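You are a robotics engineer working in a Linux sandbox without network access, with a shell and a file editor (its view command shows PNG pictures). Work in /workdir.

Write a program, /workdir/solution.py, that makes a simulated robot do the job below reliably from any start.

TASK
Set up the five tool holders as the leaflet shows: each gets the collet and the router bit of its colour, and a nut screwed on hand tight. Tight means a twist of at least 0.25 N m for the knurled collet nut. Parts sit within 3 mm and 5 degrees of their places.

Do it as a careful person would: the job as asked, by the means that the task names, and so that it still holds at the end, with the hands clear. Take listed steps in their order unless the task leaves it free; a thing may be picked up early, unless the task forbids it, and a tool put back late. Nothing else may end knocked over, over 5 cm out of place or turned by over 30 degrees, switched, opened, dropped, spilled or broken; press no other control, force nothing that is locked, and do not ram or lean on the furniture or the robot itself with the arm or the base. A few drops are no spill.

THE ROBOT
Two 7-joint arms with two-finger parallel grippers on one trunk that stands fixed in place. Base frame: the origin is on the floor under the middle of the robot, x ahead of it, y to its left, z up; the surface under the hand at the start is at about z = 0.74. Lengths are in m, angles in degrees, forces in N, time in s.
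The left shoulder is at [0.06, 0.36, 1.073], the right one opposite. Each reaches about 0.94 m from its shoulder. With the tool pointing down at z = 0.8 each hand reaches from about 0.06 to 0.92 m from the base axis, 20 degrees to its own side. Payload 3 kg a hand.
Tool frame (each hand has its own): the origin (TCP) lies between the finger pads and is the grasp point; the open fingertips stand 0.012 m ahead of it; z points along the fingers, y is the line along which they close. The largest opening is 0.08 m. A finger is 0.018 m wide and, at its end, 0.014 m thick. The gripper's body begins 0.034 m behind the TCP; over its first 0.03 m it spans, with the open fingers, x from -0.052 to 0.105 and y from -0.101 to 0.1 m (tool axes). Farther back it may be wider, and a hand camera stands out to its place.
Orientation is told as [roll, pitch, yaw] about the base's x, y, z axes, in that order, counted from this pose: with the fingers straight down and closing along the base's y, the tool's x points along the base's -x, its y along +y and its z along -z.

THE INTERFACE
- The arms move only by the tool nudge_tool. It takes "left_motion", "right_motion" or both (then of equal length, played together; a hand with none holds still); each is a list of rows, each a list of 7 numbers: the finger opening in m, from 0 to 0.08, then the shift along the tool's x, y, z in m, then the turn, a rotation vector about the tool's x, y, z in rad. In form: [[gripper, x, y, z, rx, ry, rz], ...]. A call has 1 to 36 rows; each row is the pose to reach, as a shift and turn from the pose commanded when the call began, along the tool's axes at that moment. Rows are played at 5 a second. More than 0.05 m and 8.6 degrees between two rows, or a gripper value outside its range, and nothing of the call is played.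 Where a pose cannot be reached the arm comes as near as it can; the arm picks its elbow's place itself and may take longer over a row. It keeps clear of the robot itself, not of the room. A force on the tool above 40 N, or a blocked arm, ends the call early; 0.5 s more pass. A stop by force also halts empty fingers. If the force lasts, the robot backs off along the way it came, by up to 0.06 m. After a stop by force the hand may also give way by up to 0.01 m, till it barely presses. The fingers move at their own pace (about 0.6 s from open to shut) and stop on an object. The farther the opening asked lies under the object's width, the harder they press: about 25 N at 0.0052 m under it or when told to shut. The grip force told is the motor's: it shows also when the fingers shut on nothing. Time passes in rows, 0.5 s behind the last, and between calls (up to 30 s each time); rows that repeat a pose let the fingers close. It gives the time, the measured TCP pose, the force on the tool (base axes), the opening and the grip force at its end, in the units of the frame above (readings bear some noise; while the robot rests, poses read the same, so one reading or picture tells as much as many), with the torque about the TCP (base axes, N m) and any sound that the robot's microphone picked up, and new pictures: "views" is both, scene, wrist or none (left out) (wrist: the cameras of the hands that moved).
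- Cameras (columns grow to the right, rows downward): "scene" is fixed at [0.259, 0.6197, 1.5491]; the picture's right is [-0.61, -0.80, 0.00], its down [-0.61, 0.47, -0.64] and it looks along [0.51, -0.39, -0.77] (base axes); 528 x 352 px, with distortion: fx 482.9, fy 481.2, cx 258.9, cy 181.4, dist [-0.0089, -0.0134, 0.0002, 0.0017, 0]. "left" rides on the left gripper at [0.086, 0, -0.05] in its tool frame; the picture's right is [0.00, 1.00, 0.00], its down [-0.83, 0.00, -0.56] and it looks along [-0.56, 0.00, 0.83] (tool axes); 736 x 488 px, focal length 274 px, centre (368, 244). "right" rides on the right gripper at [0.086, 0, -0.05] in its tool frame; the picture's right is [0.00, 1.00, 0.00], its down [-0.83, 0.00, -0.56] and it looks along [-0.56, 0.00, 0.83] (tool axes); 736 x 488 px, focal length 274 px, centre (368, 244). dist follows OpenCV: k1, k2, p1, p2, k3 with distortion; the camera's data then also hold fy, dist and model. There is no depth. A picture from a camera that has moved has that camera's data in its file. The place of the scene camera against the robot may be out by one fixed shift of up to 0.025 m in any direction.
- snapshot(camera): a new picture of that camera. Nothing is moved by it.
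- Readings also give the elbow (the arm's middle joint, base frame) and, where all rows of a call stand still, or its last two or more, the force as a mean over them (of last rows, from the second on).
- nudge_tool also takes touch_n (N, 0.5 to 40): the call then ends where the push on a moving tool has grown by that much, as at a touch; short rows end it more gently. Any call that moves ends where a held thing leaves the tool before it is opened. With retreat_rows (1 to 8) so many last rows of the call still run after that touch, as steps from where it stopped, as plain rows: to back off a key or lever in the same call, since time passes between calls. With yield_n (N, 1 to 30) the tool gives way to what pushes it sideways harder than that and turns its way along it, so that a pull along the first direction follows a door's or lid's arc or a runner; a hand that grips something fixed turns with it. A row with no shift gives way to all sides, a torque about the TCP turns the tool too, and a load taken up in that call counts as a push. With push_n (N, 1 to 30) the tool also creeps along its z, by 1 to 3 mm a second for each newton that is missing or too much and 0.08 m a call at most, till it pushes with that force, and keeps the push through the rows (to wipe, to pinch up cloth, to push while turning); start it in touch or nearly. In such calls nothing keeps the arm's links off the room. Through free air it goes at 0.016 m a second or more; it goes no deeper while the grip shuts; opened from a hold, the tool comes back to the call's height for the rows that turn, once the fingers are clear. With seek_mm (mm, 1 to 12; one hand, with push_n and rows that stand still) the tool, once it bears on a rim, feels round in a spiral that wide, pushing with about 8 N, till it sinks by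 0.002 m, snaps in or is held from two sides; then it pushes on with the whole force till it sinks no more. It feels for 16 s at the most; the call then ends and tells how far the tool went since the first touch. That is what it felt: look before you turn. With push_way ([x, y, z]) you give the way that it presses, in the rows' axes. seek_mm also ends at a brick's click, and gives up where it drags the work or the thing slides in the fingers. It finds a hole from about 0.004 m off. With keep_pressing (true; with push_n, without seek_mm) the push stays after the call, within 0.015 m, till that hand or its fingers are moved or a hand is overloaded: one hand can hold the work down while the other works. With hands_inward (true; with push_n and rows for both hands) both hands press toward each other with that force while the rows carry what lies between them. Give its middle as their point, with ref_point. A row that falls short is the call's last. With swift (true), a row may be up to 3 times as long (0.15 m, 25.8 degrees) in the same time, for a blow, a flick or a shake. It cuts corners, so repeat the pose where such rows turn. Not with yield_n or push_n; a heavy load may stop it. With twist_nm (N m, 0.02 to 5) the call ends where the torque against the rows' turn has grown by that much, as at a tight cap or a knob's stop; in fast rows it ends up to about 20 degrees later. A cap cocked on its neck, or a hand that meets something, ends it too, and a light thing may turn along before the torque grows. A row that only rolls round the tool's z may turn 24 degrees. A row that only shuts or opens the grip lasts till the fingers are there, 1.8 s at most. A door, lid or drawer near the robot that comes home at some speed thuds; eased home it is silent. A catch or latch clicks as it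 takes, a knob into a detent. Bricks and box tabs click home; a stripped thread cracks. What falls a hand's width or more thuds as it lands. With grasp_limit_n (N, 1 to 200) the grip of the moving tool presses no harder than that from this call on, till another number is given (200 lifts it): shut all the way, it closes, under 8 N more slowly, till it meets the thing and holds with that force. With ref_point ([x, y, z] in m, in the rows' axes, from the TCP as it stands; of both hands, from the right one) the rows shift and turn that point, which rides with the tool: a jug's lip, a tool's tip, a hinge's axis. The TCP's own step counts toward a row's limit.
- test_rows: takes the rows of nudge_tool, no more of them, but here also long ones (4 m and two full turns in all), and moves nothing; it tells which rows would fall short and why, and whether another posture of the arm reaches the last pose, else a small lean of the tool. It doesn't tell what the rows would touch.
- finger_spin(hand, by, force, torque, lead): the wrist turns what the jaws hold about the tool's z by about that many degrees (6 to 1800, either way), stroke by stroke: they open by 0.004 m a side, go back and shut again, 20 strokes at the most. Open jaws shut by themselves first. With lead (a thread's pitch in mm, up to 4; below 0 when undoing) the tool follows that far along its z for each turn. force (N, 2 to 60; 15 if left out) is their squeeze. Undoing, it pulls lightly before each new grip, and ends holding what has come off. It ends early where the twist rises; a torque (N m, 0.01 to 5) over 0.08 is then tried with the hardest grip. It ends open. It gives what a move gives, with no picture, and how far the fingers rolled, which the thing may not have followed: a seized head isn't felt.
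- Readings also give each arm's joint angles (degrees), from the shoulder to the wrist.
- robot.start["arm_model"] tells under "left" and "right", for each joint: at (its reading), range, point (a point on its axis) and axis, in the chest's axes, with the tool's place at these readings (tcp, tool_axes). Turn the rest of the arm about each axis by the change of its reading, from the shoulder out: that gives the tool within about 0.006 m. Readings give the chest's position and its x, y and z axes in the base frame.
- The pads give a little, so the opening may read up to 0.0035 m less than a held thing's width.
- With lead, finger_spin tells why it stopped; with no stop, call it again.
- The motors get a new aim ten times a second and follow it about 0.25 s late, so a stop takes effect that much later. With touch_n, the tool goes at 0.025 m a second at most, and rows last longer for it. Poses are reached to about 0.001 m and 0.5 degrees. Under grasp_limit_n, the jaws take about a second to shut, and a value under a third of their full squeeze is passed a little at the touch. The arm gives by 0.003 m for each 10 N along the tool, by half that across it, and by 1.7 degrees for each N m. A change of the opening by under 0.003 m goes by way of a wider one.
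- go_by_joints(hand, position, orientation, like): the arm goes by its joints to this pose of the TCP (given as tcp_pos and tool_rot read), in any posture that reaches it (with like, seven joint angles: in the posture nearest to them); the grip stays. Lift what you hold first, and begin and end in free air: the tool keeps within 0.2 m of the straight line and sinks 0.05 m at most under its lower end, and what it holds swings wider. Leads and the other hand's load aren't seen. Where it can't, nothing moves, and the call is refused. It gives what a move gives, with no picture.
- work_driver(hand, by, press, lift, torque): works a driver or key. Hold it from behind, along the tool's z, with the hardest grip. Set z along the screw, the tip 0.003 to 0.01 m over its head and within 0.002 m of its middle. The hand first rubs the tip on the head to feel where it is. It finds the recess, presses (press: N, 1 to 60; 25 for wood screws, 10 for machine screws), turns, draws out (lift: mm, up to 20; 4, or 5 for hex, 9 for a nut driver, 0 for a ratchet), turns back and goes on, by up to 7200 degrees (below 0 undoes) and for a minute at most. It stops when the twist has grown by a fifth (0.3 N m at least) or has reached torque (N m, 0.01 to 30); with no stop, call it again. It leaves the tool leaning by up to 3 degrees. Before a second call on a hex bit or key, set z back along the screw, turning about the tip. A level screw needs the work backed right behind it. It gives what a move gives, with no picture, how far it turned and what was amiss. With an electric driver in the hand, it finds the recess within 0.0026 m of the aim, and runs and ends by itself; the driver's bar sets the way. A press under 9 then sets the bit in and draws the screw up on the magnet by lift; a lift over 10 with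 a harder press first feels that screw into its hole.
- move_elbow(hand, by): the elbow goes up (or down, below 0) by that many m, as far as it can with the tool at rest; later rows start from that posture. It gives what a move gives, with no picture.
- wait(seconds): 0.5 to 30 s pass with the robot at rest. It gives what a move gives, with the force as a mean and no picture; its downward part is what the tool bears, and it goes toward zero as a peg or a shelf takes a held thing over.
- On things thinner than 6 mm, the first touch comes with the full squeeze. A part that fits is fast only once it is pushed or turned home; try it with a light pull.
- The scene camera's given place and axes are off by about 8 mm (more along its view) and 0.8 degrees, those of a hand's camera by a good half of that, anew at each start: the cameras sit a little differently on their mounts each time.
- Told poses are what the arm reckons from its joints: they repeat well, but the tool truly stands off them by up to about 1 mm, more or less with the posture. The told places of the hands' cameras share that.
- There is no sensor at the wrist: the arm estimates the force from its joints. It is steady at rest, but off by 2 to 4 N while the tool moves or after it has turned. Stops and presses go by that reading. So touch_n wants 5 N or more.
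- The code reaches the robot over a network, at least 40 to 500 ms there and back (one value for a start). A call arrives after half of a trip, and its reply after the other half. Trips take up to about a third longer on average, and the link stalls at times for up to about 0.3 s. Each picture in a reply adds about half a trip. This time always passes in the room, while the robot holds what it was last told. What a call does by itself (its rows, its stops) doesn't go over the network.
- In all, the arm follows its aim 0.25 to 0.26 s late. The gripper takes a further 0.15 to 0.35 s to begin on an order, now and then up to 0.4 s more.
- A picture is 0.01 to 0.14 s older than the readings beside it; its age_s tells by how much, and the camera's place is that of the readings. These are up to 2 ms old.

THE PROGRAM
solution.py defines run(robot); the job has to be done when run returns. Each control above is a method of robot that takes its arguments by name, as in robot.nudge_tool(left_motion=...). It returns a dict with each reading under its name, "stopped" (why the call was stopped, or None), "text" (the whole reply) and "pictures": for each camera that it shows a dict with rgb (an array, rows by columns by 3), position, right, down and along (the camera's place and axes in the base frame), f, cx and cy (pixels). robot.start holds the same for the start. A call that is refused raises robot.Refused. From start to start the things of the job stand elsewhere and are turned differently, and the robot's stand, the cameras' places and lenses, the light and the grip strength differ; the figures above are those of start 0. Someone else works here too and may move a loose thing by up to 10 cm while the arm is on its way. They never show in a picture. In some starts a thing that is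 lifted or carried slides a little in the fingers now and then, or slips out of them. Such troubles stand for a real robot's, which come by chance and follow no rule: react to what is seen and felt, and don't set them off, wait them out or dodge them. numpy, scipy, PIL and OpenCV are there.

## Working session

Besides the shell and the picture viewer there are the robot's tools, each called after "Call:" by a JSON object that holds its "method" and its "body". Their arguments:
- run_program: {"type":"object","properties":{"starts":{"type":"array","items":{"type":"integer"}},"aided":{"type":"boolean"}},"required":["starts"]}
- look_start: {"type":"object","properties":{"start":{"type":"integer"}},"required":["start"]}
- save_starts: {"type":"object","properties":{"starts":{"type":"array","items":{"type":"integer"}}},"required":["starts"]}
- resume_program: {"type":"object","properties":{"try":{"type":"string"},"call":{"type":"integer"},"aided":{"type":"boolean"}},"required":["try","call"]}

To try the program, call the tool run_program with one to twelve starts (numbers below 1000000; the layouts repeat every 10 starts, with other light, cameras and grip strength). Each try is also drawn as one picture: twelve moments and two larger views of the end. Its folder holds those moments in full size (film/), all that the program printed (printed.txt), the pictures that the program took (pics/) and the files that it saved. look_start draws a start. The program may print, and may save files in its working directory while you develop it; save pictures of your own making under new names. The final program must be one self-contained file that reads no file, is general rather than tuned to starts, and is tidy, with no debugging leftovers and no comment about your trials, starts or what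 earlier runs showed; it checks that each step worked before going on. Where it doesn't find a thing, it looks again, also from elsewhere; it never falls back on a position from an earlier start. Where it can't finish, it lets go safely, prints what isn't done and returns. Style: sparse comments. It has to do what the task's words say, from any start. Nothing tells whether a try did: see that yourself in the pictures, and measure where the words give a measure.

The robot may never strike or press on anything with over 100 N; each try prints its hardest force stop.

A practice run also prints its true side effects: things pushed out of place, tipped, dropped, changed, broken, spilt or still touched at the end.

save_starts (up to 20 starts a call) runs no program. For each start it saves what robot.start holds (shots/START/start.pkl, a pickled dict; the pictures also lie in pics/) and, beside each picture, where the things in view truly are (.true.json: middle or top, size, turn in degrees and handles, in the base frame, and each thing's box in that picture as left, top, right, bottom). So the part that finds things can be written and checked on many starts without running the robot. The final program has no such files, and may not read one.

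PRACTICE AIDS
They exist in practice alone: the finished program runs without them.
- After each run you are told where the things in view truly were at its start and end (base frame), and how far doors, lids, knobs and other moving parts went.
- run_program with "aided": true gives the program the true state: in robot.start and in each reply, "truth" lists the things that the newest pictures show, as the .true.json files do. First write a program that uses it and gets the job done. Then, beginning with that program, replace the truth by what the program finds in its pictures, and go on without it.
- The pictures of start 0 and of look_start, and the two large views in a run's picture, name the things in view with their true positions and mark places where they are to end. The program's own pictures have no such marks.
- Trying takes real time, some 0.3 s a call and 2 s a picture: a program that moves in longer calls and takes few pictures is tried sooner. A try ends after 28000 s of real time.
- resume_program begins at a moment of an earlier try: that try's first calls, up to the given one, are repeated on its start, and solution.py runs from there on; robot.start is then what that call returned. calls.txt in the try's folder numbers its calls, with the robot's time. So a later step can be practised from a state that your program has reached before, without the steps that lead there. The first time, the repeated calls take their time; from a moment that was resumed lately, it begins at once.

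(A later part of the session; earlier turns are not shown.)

```bash
cd /workdir && cat src/g_*.py
```

```text
# The job

# x, y towards the arm's own side, yaw, outward lean
SURVEY = [(.62, .30, 0, -15), (.60, .05, 0, 0), (.70, .10, 60, 0), (.72, .45, 85, 0), (.60, .55, 0, 0),
          (.75, .58, -90, 0), (.70, .15, -80, 0), (.80, .08, -180, 20), (.82, .28, -180, 20), (.82, .55, -165, 20)]
ENTERED = {'collet': 0.023, 'bit': 0.024, 'nut': 0.01}
FINGER_EDGE = np.array([-0.009, 0, 0.012])
ROUND_NUT, SLIP, TIGHT, PLAIN = 0.06, 0.00035, 0.25, 2.5


class Job:
    def __init__(self, robot):
        self.arms, self.world, self.rounds = [Arm(robot, 'left'), Arm(robot, 'right')], None, 0
        self.refused, self.tight = [], []

    def solids(self, but=None):
        return self.world.solids(but) if self.world else []

    def use(self, arm):
        """Only one arm is over the work at a time."""
        for other in self.arms:
            if other is not arm and other.error(other.home) > 0.01:
                other.park(self.solids())
        return arm

    def nearest_arm(self, point):
        return self.use(min(self.arms, key=lambda arm: np.linalg.norm(arm.shoulder - point)))

    def sweep(self, arm):
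        """Views from above the whole table; each round looks from other places."""
        dx, dy, _ = 0.04 * (self.rounds > 0) * CIRCLE[7 * self.rounds % 24]
        views = []
        self.use(arm).grip = OPEN
        for x, y, yaw, lean in SURVEY:
            if y > 0.3:  # furniture may stand beyond the table's end
                mat = self.world.mat if self.world else find_mat(Votes(views))
                y = np.clip((mat.surface()[:, 1] * arm.side).max() - 0.14, 0.33, y)
            pose = Pose(np.array([x + dx / 2, y * arm.side + dy, TABLE + 0.26]),
                        hand_frame(yaw * arm.side, -np.radians(lean) * Y))
            arm.move(arm.lifted(pose, hand_cloud(OPEN)[0], self.solids()))
            views.append(arm.look())
        self.use(None)
        return views

    def first_survey(self):
        views = {arm: [] for arm in self.arms}
        for self.rounds in range(3):
            self.let_go()
            with suppress(Trouble):
                for arm in self.arms:
                    views[arm] += self.sweep(arm)
                    arm.mount, arm.white = calibrate(views[arm])
                    for view in views[arm]:
                        view.place(arm.mount)
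                        view.white = arm.white
                self.world = World(sum(views.values(), []))
                return
        raise Trouble('the holders were not found')

    def survey(self):
        self.use(None)
        self.rounds += 1
        views = [view for arm in self.arms for view in self.sweep(arm)]
        self.world.update(views, Votes(views))

    def examine(self, part):
        """Close views from all round tell just how a part lies."""
        point, views = part.at(part.head), []
        arm = self.nearest_arm(point)
        arm.grip = OPEN
        for twist in (80, 0, -90, -175):
            R = hand_frame(arm.bearing(point) + twist * arm.side)
            arm.travel(Pose(point + 0.09 * UP - 0.02 * R[:, 0], R), self.solids())
            views.append(arm.look())
        self.world.refit(part, views)

    def make_sure(self, part):
        """A part that does not simply stand upright gets a closer look before a grasp is planned."""
        if part.tilt() > 1 or not part.is_like(part.resting(0)):
            self.examine(part)
        self.use(None)

    def confirm(self, arm, part):
        """Whether a part is where it is thought to be; in doubt, the hand looks again from elsewhere."""
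        before = copy(part)
        if self.world.shows(part, [arm.look()]):
            return True
        self.examine(part)
        return part.is_like(before)

    def pick(self, part, move):
        """Takes hold of a part after a last look at it; tells its pose in the hand."""
        arm, before = self.use(move.arm), part.at(part.head)
        arm.grip = OPEN
        arm.travel(shifted(move.pick, -0.06 * move.pick.R[:, 2]), self.solids())
        if not self.confirm(arm, part):
            return None
        pose = shifted(move.pick, part.at(part.head) - before)
        self.use(arm).grip = move.grasp.opening
        arm.travel(pose, self.solids())
        if arm.feel(pose):
            if arm.pose.p[2] > pose.p[2] + 0.004:
                self.refused.append((arm, move.pick, 0.3))
                raise Trouble(f'the hand met something on its way to the {part}')
            arm.move(shifted(arm.pose, 0.001 * UP))
        in_hand = part.posed((part.centre - arm.pose.p) @ arm.pose.R * [1, 0, 1], part.axis @ move.pick.R)
        arm.set_grip(0)
        if not 0.3 * move.grasp.opening < arm.width < move.grasp.opening - 0.005:
            raise Trouble(f'the {part} was missed')
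        arm.held_width = arm.width
        self.world.parts.remove(part)
        return in_hand

    def carry(self, move, in_hand):
        """Brings a part above its goal; tells the hand's pose for the part in its place."""
        arm, rings = move.arm, in_hand.points()
        pose = Pose(move.goal.centre - move.place.R @ in_hand.centre, move.place.R)
        load = np.vstack([rings[:-24] + w * (rings[24:] - rings[:-24]) for w in np.linspace(0, 1, 6)])
        if in_hand.kind == 'bit':  # it may slide far down in the fingers
            load = np.vstack([load, load - 0.022 * in_hand.axis])
        arm.carry(pose, self.world, load)
        return pose

    def insert(self, arm, pose, part, gap):
        """Lowers a part into its place, feeling for the way in if it lands on a rim."""
        def is_in():
            return arm.pose.p[2] - pose.p[2] < ENTERED[part.kind]

        above = arm.pose
        for aside in (0, 0.004, -0.004):
            aside = aside * unit(cross(pose.R[:, 1], UP))
            if aside.any():
                arm.move(shifted(arm.pose, 0.005 * UP), shifted(above, aside))
            if not arm.feel(shifted(pose, gap * UP + aside)):
                return
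            if not is_in():
                arm.feel(shifted(pose, gap * UP + aside), 12)
            if not is_in():
                arm.stay(2, push_n=10, seek_mm=8, push_way=(-arm.pose.R[2]).tolist())
            if is_in():
                return
        raise Trouble(f'the {part} did not go in')

    def put(self, move, in_hand):
        arm, part, pose = move.arm, move.goal, self.carry(move, in_hand)
        self.insert(arm, pose, part, max(0, move.place.p[2] - pose.p[2]) - 0.003)
        arm.set_grip(move.grasp.opening)
        self.world.parts.append(part)
        arm.travel(shifted(pose, -0.07 * pose.R[:, 2]), self.solids())
        arm.set_grip(OPEN)
        self.confirm(arm, part)

    def transfer(self, part, move):
        """A part that cannot be put in its place goes back where it came from."""
        if in_hand := self.pick(part, move):
            try:
                self.put(move, in_hand)
            except Trouble:
                if not move.arm.held_width:
                    raise
                self.put(move._replace(place=move.pick, goal=part), in_hand)

    def run_down(self, arm, nut, strokes):
        """The bit bars a grip from above, so the shut fingertips roll the nut down its thread from the side."""
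        R = hand_frame(0, -np.radians(20) * Y)

        def at(gap, along):
            return Pose(np.r_[nut.centre[:2], RIM + 0.006] + (-nut.radius - gap, along, 0) - R @ FINGER_EDGE, R)

        arm.travel(at(0.03, 0), self.solids())
        arm.set_grip(0)
        for _ in range(strokes):
            arm.move(at(0.006, arm.pose.p[1] - nut.centre[1]), at(0.006, -0.02), at(0.001, -0.02))
            stroke = [arm.pose] * 3 + arm.between(arm.pose, shifted(arm.pose, 0.046 * Y), 0.005)
            if arm.play(stroke, push_n=8, push_way=(X @ arm.pose.R).tolist(), touch_n=20):
                break
        arm.move(shifted(arm.pose, -0.02 * X))

    def tighten(self, arm, nut):
        """Turns the nut in a pinch from the side until the fingers slip over its corners; tells whether they do."""
        middle = np.r_[nut.centre[:2], RIM + 0.005]
        pinch = Pose(middle - 0.012 * X, hand_frame(0, -np.radians(45) * Y))
        clear, points = shifted(pinch, -0.04 * pinch.R[:, 2]), hand_cloud(ROUND_NUT, 0.002)[0]

        def turned(pose, by):
            return Pose(middle + about(UP, by) @ (pose.p - middle), about(UP, by) @ pose.R)

        def room(way):
            for by in way * np.arange(6, 15, 0.5):
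                pose = turned(pinch, by + way / 2)
                if distance_to(self.solids(nut), pose.p + points @ pose.R.T).min() < 0.0012:
                    break
            return by

        first, last, slips = room(1), room(-1), 0
        arm.set_grip(ROUND_NUT)
        arm.travel(clear, self.solids())
        arm.move(clear)
        if not arm.feel(pinch):
            for _ in range(7):
                arm.move(turned(pinch, first))
                arm.set_grip(0)
                widths, twist = [arm.width], 0
                while len(widths) < 4 and abs(arm.width - 2 * nut.radius) < 0.004:
                    arm.play([turned(arm.pose, (last - first) * i / 9) for i in (1, 2, 3)], touch_n=20)
                    widths.append(arm.width)
                    twist = max(twist, (arm.torque + cross(arm.pose.p - middle, arm.force))[2])
                arm.set_grip(ROUND_NUT)
                slips = slips + 1 if np.ptp(widths) > SLIP and twist > TIGHT else 0
                if slips == 3:
                    break
            arm.move(pinch)
        arm.move(clear)
        return slips == 3

    def screw(self, holder):
        for strokes in (17, 5, 10):
            if holder in self.tight or not (nut := self.world.fitted('nut', holder)):
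                return
            with self.recovering():
                arm = self.nearest_arm(nut.centre)
                self.run_down(arm, nut, strokes)
                if self.tighten(arm, nut):
                    self.tight.append(holder)

    def let_go(self):
        for arm in self.arms:
            if arm.error(arm.home) > 0.01:
                with suppress(Trouble):
                    if arm.held_width:
                        arm.feel(Pose(np.r_[arm.pose.p[:2], TABLE + 0.014], arm.pose.R))
                arm.set_grip(min(OPEN, max(arm.grip, arm.width + 0.01)))
                arm.play([arm.within_reach(shifted(arm.pose, z * UP)) for z in np.arange(0.01, 0.07, 0.01)])

    @contextmanager
    def recovering(self):
        """After any trouble the hands let go and the table is looked over anew."""
        try:
            yield
        except Trouble:
            for _ in range(2):
                self.let_go()
                with suppress(Trouble):
                    return self.survey()

    def planner(self, part=None):
        return Planner(self.arms, self.solids(part), self.refused)

    @cached_property
    def nut_planner(self):
        """Plans plain moves for the time when all bits stand in their holders."""
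        solids = [s for s in self.solids() if s.kind not in SEATS] + [seat_of('bit', h) for h in self.world.holders]
        return Planner(self.arms, solids, self.refused, PLAIN)

    def nut_costs(self, nut, holders):
        moves = [self.nut_planner.cheapest_move(nut, seat_of('nut', holder)) for holder in holders]
        return np.array([move.cost if move else 3 * PLAIN for move in moves])

    def stage_nuts(self):
        """Nuts that the bits would put out of reach are brought nearer beforehand."""
        holders = self.world.holders

        def handy(nut):
            return nut.tilt() < 1 and self.nut_costs(nut, holders).min() < PLAIN / 2

        for _ in range(8):
            with self.recovering():
                self.use(None)
                for nut in self.world.loose('nut'):
                    if self.nut_costs(nut, holders).min() > PLAIN:
                        self.make_sure(nut)
                        if move := self.planner(nut).relay(nut, holders[2], self.world.mat, handy):
                            self.transfer(nut, move)
                            break
                else:
                    return

    def part_for(self, kind, holder):
        parts = [p for p in self.world.loose(kind) if p.colour in ('black', holder.colour)]
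        if len(parts) > 1:
            holders = [h for h in self.world.holders if self.world.next_for(h) == kind]
            costs = [self.nut_costs(p, holders) + [np.linalg.norm(p.centre - h.centre) for h in holders] for p in parts]
            parts = [parts[i] for i, j in zip(*linear_sum_assignment(costs)) if holders[j] is holder]
        return parts[0] if parts else None

    def fit(self, kind, holder):
        """Moves a part to its seat, or at least to where it can be taken better; tells whether there was a way."""
        if not (part := self.part_for(kind, holder)):
            return False
        self.make_sure(part)
        if part.holder:
            return True
        planner, seat, mat = self.planner(part), seat_of(kind, holder), self.world.mat
        move = (planner.move(part, seat) or planner.relay(part, holder, mat, lambda rest: planner.move(rest, seat))
                or planner.relay(part, holder, mat, bool))
        if move:
            self.transfer(part, move)
        return bool(move)

    def fit_all(self, kind):
        for again in range(3):
            holders = [h for h in self.world.holders if self.world.next_for(h) == kind]
            if holders and again:
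                with self.recovering():
                    self.survey()
            for holder in holders:
                for _ in range(6):
                    with self.recovering():
                        if self.world.fitted(kind, holder) or not self.fit(kind, holder):
                            break
                self.screw(holder)

    def work(self):
        self.first_survey()
        self.fit_all('collet')
        self.stage_nuts()
        self.fit_all('bit')
        self.fit_all('nut')

    def run(self):
        try:
            self.work()
            self.use(None)
        except Trouble as trouble:
            print('Stopped:', trouble)
            self.let_go()
        for holder in self.world.holders if self.world else ():
            if kind := self.world.next_for(holder):
                print(f'Not done: the {holder} has no {kind}.')
            elif holder not in self.tight:
                print(f'Not done: the nut of the {holder} is not tight.')


def run(robot):
    Job(robot).run()
```

```bash
cd /workdir && cat src/a_*.py src/b_*.py src/e_*.py
```

```text
"""Sets up five tool holders: a collet, then a router bit, then a nut for each."""
from collections import namedtuple
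from contextlib import contextmanager, suppress
from copy import copy
from dataclasses import make_dataclass
from functools import cached_property, lru_cache
from itertools import combinations, product

import cv2
import numpy as np
from scipy import ndimage
from scipy.optimize import least_squares, linear_sum_assignment, minimize
from scipy.sparse import csr_matrix
from scipy.sparse.csgraph import dijkstra
from scipy.spatial import KDTree
from scipy.spatial.transform import Rotation

TABLE = 0.74
X, Y, UP = np.eye(3)
Pose = namedtuple('Pose', 'p R')


class Trouble(Exception):
    """A step did not work out."""


# Geometry

def unit(v):
    return v / ((v @ v) ** 0.5 + 1e-12)


def cross(a, b):
    return np.array([a[1] * b[2] - a[2] * b[1], a[2] * b[0] - a[0] * b[2], a[0] * b[1] - a[1] * b[0]])


def turn(vector):
    return cv2.Rodrigues(np.array(vector, float))[0]


def about(axis, degrees):
    return turn(np.radians(degrees) * axis)


def angle(a, b):
    return np.degrees(np.arccos(np.clip(a @ b, -1, 1)))


def swing(a, b):
    """Rotation vector of the shortest turn from direction a to direction b."""
    return unit(cross(a, b)) * np.radians(angle(a, b))


def basis(axis):
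    """Frame with z along the axis and a level y."""
    y = unit(cross(axis, X if abs(axis[2]) > 0.999 else UP))
    return np.array([cross(y, axis), y, axis]).T


def hand_frame(yaw=0.0, lean=(0, 0, 0)):
    return turn(lean) @ about(UP, yaw) @ np.diag([-1.0, 1.0, -1.0])


def shifted(pose, by):
    return Pose(pose.p + by, pose.R)


def cheapest_way(costs, start, goal):
    """Indices of the cells on the cheapest way through a grid of costs."""
    cells, flat = np.argwhere(np.ones(costs.shape)), costs.ravel()
    i, j = KDTree(cells).query_pairs(1.8, output_type='ndarray').T
    graph = csr_matrix((np.linalg.norm(cells[i] - cells[j], axis=1) * (flat[i] + flat[j]), (i, j)), 2 * flat.shape)
    onward = dijkstra(graph, False, np.ravel_multi_index(goal, costs.shape), return_predecessors=True)[1]
    way = [np.ravel_multi_index(start, costs.shape)]
    while onward[way[-1]] >= 0:
        way.append(onward[way[-1]])
    return cells[way]


class Box:
    kind, holder = 'box', None

    def __init__(self, centre, half, R=np.eye(3), colour=None):
        self.centre, self.half, self.R = np.array(centre, float), np.array(half, float), R
        self.size, self.colour = np.linalg.norm(half), colour

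    def distance(self, points):
        q = abs(self.R.T @ (points - self.centre).T) - self.half[:, None]
        return np.sqrt((np.maximum(q, 0) ** 2).sum(0)) + np.minimum(q.max(0), 0)

    def surface(self, spacing=1.0):
        counts = (2 * self.half / spacing).astype(int) + 2
        grid = np.array(list(product(*(np.linspace(-1, 1, n) for n in counts))))
        return self.centre + (grid[abs(grid).max(1) == 1] * self.half) @ self.R.T


def hand_boxes(opening):
    """The fingers, then the body, the camera and the flange, in the tool frame."""
    y = opening / 2
    spans = [[(-.009, .009), (s * y, s * (y + thick)), z] for s in (1, -1)
             for thick, z in ((.014, (-.004, .012)), (.02, (-.018, -.004)), (.026, (-.034, -.018)))]
    spans += [[(-.018, .018), (-.101, .101), (-.05, -.034)], [(-.026, .026), (-.102, .102), (-.07, -.05)],
              [(-.032, .032), (-.104, .104), (-.105, -.07)], [(-.052, -.028), (-.016, .016), (-.082, -.042)],
              [(.078, .108), (-.016, .016), (-.08, -.046)], [(.03, .09), (-.014, .014), (-.102, -.072)],
              [(-.03, .03), (-.088, .088), (-.145, -.105)], [(-.044, .044), (-.04, .04), (-.165, -.105)]]
    return [Box(np.mean(s, 1), np.ptp(s, axis=1) / 2) for s in spans]


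# The parts, as stacks of convex sections: (finish, [(height, radius), ...]) in mm

HUES = {'red': 3, 'yellow': 46, 'blue': 220, 'green': 122, 'orange': 22}
SHANKS = {'red': 4, 'yellow': 5, 'blue': 6, 'green': 7, 'orange': 8}
CUTTERS = {'red': [(10, 6), (45, 6)], 'yellow': [(11, 7), (39, 7), (43, 5), (45, 2)],
           'blue': [(14, 9.3), (27, 9.3), (45, 1)], 'green': [(11, 6.7), (45, 10)],
           'orange': [(11, 10), (45, 10)]}
RESTS = {'collet': (0, 82, 180), 'bit': (0, 88), 'nut': (0, 90, 180)}
SEATS = {'collet': TABLE + 0.092, 'bit': TABLE + 0.117, 'nut': TABLE + 0.108}
PITCH, BAND, RIM = 0.082, TABLE + 0.071, TABLE + 0.099
SPINS = np.array([about(UP, a) for a in np.arange(0, 360, 5)])
CIRCLE = SPINS[::3] @ X


def sections_of(kind, colour):
    if kind == 'nut':
        return [('black', [(-13, 24.8), (3, 24.8), (8, 23.6), (13, 21)])]
    if kind == 'collet':
        return [('steel', [(-20, 11), (7, 15)]), (colour, [(7, 15.5), (17, 15.5), (20, 13)])]
    if kind == 'holder':
        return [('black', [(-25, 26), (-10, 26)]), (colour, [(-9, 20), (9, 20)]), ('steel', [(9, 20), (28, 20)])]
    cutter = CUTTERS[colour]
    return [('steel', [(-45, SHANKS[colour]), (cutter[0][0], SHANKS[colour])]), (colour, cutter)]


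class Part:
    """A solid of revolution; its axis points to the end that belongs on top."""

    def __init__(self, kind, colour, centre, axis=UP):
        self.kind, self.colour, self.centre, self.axis = kind, colour, np.array(centre, float), axis
        self.sections = [(finish, np.array(rings) / 1000) for finish, rings in sections_of(kind, colour)]
        self.profile = np.vstack([rings for _, rings in self.sections])
        self.bottom, self.top = self.profile[[0, -1], 0]
        self.radius = self.profile[:, 1].max()
        self.size = np.linalg.norm(self.profile, axis=1).max()
        self.head = dict(self.sections)[colour][[0, -1], 0].mean()
        self.shape = np.vstack([r * CIRCLE + h * UP for h, r in self.profile])
        bore = SHANKS.get(colour, 0) + 1
        self.bores = np.array({'nut': (20, 11.6), 'collet': (bore, bore)}.get(kind, (0, 0))) / 1000
        self.holder = self if kind == 'holder' else None

    def __str__(self):
        return f'{self.colour} {self.kind}'

    def at(self, height):
        return self.centre + height * self.axis

    def posed(self, centre, axis):
        twin = copy(self)
        twin.centre, twin.axis = centre, axis
        return twin

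    def points(self):
        return self.centre + self.shape @ basis(self.axis).T

    def lowest(self):
        return self.points()[:, 2].min()

    def tilt(self):
        return angle(self.axis, UP)

    def is_like(self, other):
        return np.linalg.norm(self.centre - other.centre) < 0.005 and angle(self.axis, other.axis) < 10

    def resting(self, tilt):
        """The part as it would rest at that tilt: on the table, or a bit upright in its block."""
        axis = about(unit(np.cross(UP, self.axis + 1e-6 * X)), tilt) @ UP
        twin = self.posed(self.at(self.head) - self.head * axis, axis)
        floor = TABLE + 0.008 * (self.kind == 'bit' and tilt == 0)
        return twin.posed(twin.centre + (floor - twin.lowest()) * UP, axis)

    def distance(self, points):
        d = points - self.centre
        h = d @ self.axis
        side = np.sqrt(np.maximum((d * d) @ np.ones(3) - h * h, 0)) - np.interp(h, *self.profile.T)
        end = np.maximum(h - self.top, self.bottom - h)
        return np.hypot(np.maximum(side, 0), np.maximum(end, 0)) + np.minimum(np.maximum(side, end), 0)


def seat_of(kind, holder):
    seat = Part(kind, 'black' if kind == 'nut' else holder.colour, np.r_[holder.centre[:2], SEATS[kind]])
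    seat.holder = holder
    return seat


def distance_to(solids, points, far=0.03):
    """Distance of each point to the nearest solid, capped at far."""
    flat = points.reshape(-1, 3)
    x, y = flat[:, 0].copy(), flat[:, 1].copy()
    nearest = np.full(len(flat), far)
    for solid in solids:
        reach = solid.size + far
        near = np.flatnonzero((abs(x - solid.centre[0]) < reach) & (abs(y - solid.centre[1]) < reach))
        if len(near):
            nearest[near] = np.minimum(nearest[near], solid.distance(flat[near]))
    return nearest.reshape(points.shape[:-1])


# The arms

OPEN = 0.08
CLEAR, WRIST_GAP, BODY_GAP, FINGER_GAP = 0.015, 0.01, 0.004, 0.0012
WRIST = np.vstack([Box((.022, 0, -.22), (.066, .046, .06)).surface(0.014),
                   *(np.array([.088, y, -.21]) + 0.053 * CIRCLE[:, [0, 2, 1]] for y in np.arange(-.13, .05, .014))])


@lru_cache(None)
def hand_cloud(opening, spacing=0.005):
    """Points on the hand, and the gap that each has to keep."""
    clouds = [box.surface(spacing * (1 if i < 6 else 1.7)) for i, box in enumerate(hand_boxes(opening))]
    return np.vstack(clouds), np.repeat([FINGER_GAP] * 6 + [BODY_GAP] * 8, [len(c) for c in clouds])


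class Arm:
    def __init__(self, robot, name):
        self.robot, self.name, self.side = robot, name, 1 if name == 'left' else -1
        self.shoulder = robot.start['chest position'] + np.array([0.06, 0.36 * self.side, 0])
        self.home = Pose(np.array([0.45, 0.38 * self.side, TABLE + 0.3]), hand_frame())
        self.mount, self.white, self.grip, self.held_width = np.zeros(6), np.ones(3), OPEN, 0
        self.read(robot.start)

    def read(self, reply):
        def value(key):
            return np.array(reply[f'{self.name}_{key}'], float)

        R = Rotation.from_euler('xyz', value('tool_rot'), degrees=True).as_matrix() @ hand_frame()
        self.pose, self.width = Pose(value('tcp_pos'), R), float(value('width'))
        self.force, self.torque = value('force'), value('wrist_torque')
        return reply

    def bearing(self, point):
        way = point - self.shoulder
        return np.degrees(np.arctan2(way[..., 1], way[..., 0]))

    def twist(self, pose):
        """About where the last joint stands; like overreach and effort, this also takes many poses at once."""
        R = pose.R
        yaw = np.degrees(np.arctan2(-R[..., 1, 0] - R[..., 0, 1], R[..., 1, 1] - R[..., 0, 0]))
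        return ((yaw - self.bearing(pose.p)) * self.side + 225) % 360 - 225

    def overreach(self, pose):
        """How much too far from the shoulder the wrist would be."""
        z = pose.R[..., 2]
        way = pose.p - 0.2104 * z - self.shoulder
        along = (way * z).sum(-1)
        return np.hypot(along, np.sqrt(abs((way * way).sum(-1) - along ** 2)) - 0.088) - 0.715

    def effort(self, pose):
        over, twist, tilt = self.overreach(pose), self.twist(pose), np.arccos(np.clip(-pose.R[..., 2, 2], -1, 1))
        possible = (over < 0) & (-195 < twist) & (twist < 105) & (tilt < np.radians(72))
        return np.where(possible, abs(twist) / 250 + tilt ** 2 + ramp(over, -0.025, 0), np.inf)

    def split(self, pose):
        """A pose as place, lean and yaw."""
        return np.r_[pose.p, swing(-UP, pose.R[:, 2]), self.bearing(pose.p) + self.side * self.twist(pose)]

    def wrist(self, pose):
        """Points on the wrist, for an elbow that stands upright."""
        z = pose.R[:, 2]
        way = pose.p - 0.2104 * z - self.shoulder
        bend = np.degrees(np.arccos(min(1, 1 + self.overreach(pose) / 0.72)))
        y = unit(cross(about(unit(cross(UP, way)), 12 + 0.9 * bend) @ way, z))
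        return pose.p + WRIST @ [cross(y, z), self.side * y, z]

    def within_reach(self, pose):
        while self.overreach(pose) > 0:
            pose = shifted(pose, 0.003 * unit((self.shoulder - pose.p) * [1, 1, 0]))
        return pose

    def between(self, a, b, step=0.04, degrees=7.5):
        u, v = self.split(a), self.split(b)
        d = v - u
        count = max(np.linalg.norm(d[:3]) / step, (np.degrees(np.linalg.norm(d[3:6])) + abs(d[6])) / degrees)
        return [Pose(w[:3], hand_frame(w[6], w[3:6])) for w in np.linspace(u, v, int(count) + 2)[1:]]

    def rows(self, poses):
        p, R = self.pose
        rows, turned = [], np.zeros(3)
        for pose in poses:
            short = Rotation.from_matrix(R.T @ pose.R).as_rotvec()
            turned = min((short, short - 2 * np.pi * unit(short)), key=lambda v: np.linalg.norm(v - turned))
            rows.append(np.r_[self.grip, (pose.p - p) @ R, turned].tolist())
        return {f'{self.name}_motion': rows}

    def reaches(self, pose):
        above = self.within_reach(shifted(pose, 0.06 * UP))
        reply = self.robot.test_rows(**self.rows(self.between(self.pose, above, 0.1, 20) + [pose]))
        return 'short' not in reply['text']

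    def play(self, poses, **options):
        """Goes through the poses; tells why the arm stopped early, if it did."""
        for i in range(0, len(poses), 22):
            stopped = self.read(self.robot.nudge_tool(**self.rows(poses[i:i + 22]), **options))['stopped']
            if self.held_width and self.width < self.held_width / 2:
                self.held_width = 0
                raise Trouble('the part slipped out of the fingers')
            if stopped:
                return stopped

    def move(self, *poses, step=0.04):
        """A move through free air; a small error at its end is made up for."""
        path = [q for a, b in zip((self.pose, *poses), poses) for q in self.between(a, b, step)]
        for rest in (path, path[-1:], path[-1:]):
            stopped = self.play(rest)
            if stopped or self.error(path[-1]) > 0.01:
                raise Trouble(stopped or f'the {self.name} arm fell short')
            if self.error(path[-1]) < 0.0015:
                return

    def error(self, pose):
        return np.linalg.norm(self.pose.p - pose.p)

    def feel(self, pose, force=7, step=0.003):
        """A slow move that ends at a touch; tells whether there was one."""
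        return bool(self.play(self.between(self.pose, pose, step), touch_n=force))

    def stay(self, rows=1, **options):
        return self.read(self.robot.nudge_tool(**{f'{self.name}_motion': [[self.grip] + [0] * 6] * rows}, **options))

        self.grip, self.held_width = opening, 0
        self.stay(2)

    def look(self):
        view = View(self.stay(views='wrist')['pictures'][self.name], self.pose, self.width)
        view.place(self.mount)
        view.white = self.white
        return view

    def follow(self, course, points, solids, span, step):
        """Goes along a course as low as keeps the points clear, bridging dips of less than that span."""
        course = [self.lifted(pose, points, solids) for pose in course]
        heights = ndimage.maximum_filter1d([pose.p[2] for pose in course], 3)
        heights = ndimage.grey_closing(np.pad(heights, span), span)[span:-span]
        route = [self.within_reach(shifted(pose, (z - pose.p[2]) * UP)) for pose, z in zip(course, heights)]
        self.move(route[0], *route, route[-1], course[-1], step=step)

    def cloud(self):
        return hand_cloud(round(max(self.width, self.grip), 2), 0.008)[0]

    def travel(self, goal, solids):
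        """Goes up, across and down to the goal, or as near above it as keeps the hand clear."""
        self.follow([self.pose, *self.between(self.pose, goal, 0.015, 6)], self.cloud(), solids, 99, 0.025)

    def carry(self, goal, world, load):
        """The same with a load, gently and round things rather than over them: a part that falls far rolls away."""
        points, cell = np.vstack([self.cloud(), load]), 0.012
        grid = np.moveaxis(np.mgrid[0.3:1.1:cell, -0.8:1:cell, TABLE:TABLE + 0.3:0.008], 0, -1)
        tops = np.where(distance_to(world.solids(), grid) < CLEAR + 0.004, grid[..., 2], TABLE + CLEAR).max(-1)
        turns, places, risks = [self.pose.R] + [pose.R for pose in self.between(self.pose, goal, 9, 12)], [], []
        for R in turns:
            cloud, place = points @ R.T, grid[:, :, 0].copy()
            cloud = cloud[cloud[:, 2].argsort()]
            for offset, lowest in zip(*np.unique(np.rint(cloud[:, :2] / cell).astype(int), True, axis=0)):
                place[..., 2] = np.maximum(place[..., 2], np.roll(tops, -offset, (0, 1)) - cloud[lowest, 2])
            fall = place[..., 2] + (load @ R[2]).min() - TABLE
            edge = ramp(distance_to([world.mat], place), -0.14, 0)
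            places.append(place)
            risks.append((fall + 0.025) * (1 + 4 * edge) + (self.overreach(Pose(place, R)) > 0))
        ends = [(k, *np.rint((pose.p - grid[0, 0, 0])[:2] / cell).astype(int))
                for k, pose in ((0, self.pose), (len(turns) - 1, goal))]
        course = [Pose(places[k][i, j] - 0.008 * UP, turns[k]) for k, i, j in cheapest_way(np.array(risks), *ends)]
        self.follow([self.pose, *course[1:-1], goal], points, world.solids(), 3, 0.018)

    def lifted(self, pose, points, solids):
        while True:
            pose = self.within_reach(pose)
            cloud = np.vstack([pose.p + points @ pose.R.T, self.wrist(pose)])
            missing = CLEAR - min(cloud[:, 2].min() - TABLE, distance_to(solids, cloud, CLEAR).min())
            if missing < 0.001 or pose.p[2] > TABLE + 0.35:
                return pose
            pose = shifted(pose, max(missing, 0.006) * UP)

    def park(self, solids):
        self.travel(self.home, solids)
        with suppress(self.robot.Refused):
            self.read(self.robot.go_by_joints(hand=self.name, position=self.home.p.tolist(), orientation=[0, 0, 0],
                                              like=[-3, -19, 0, 142, 0, 57, -3]))
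```

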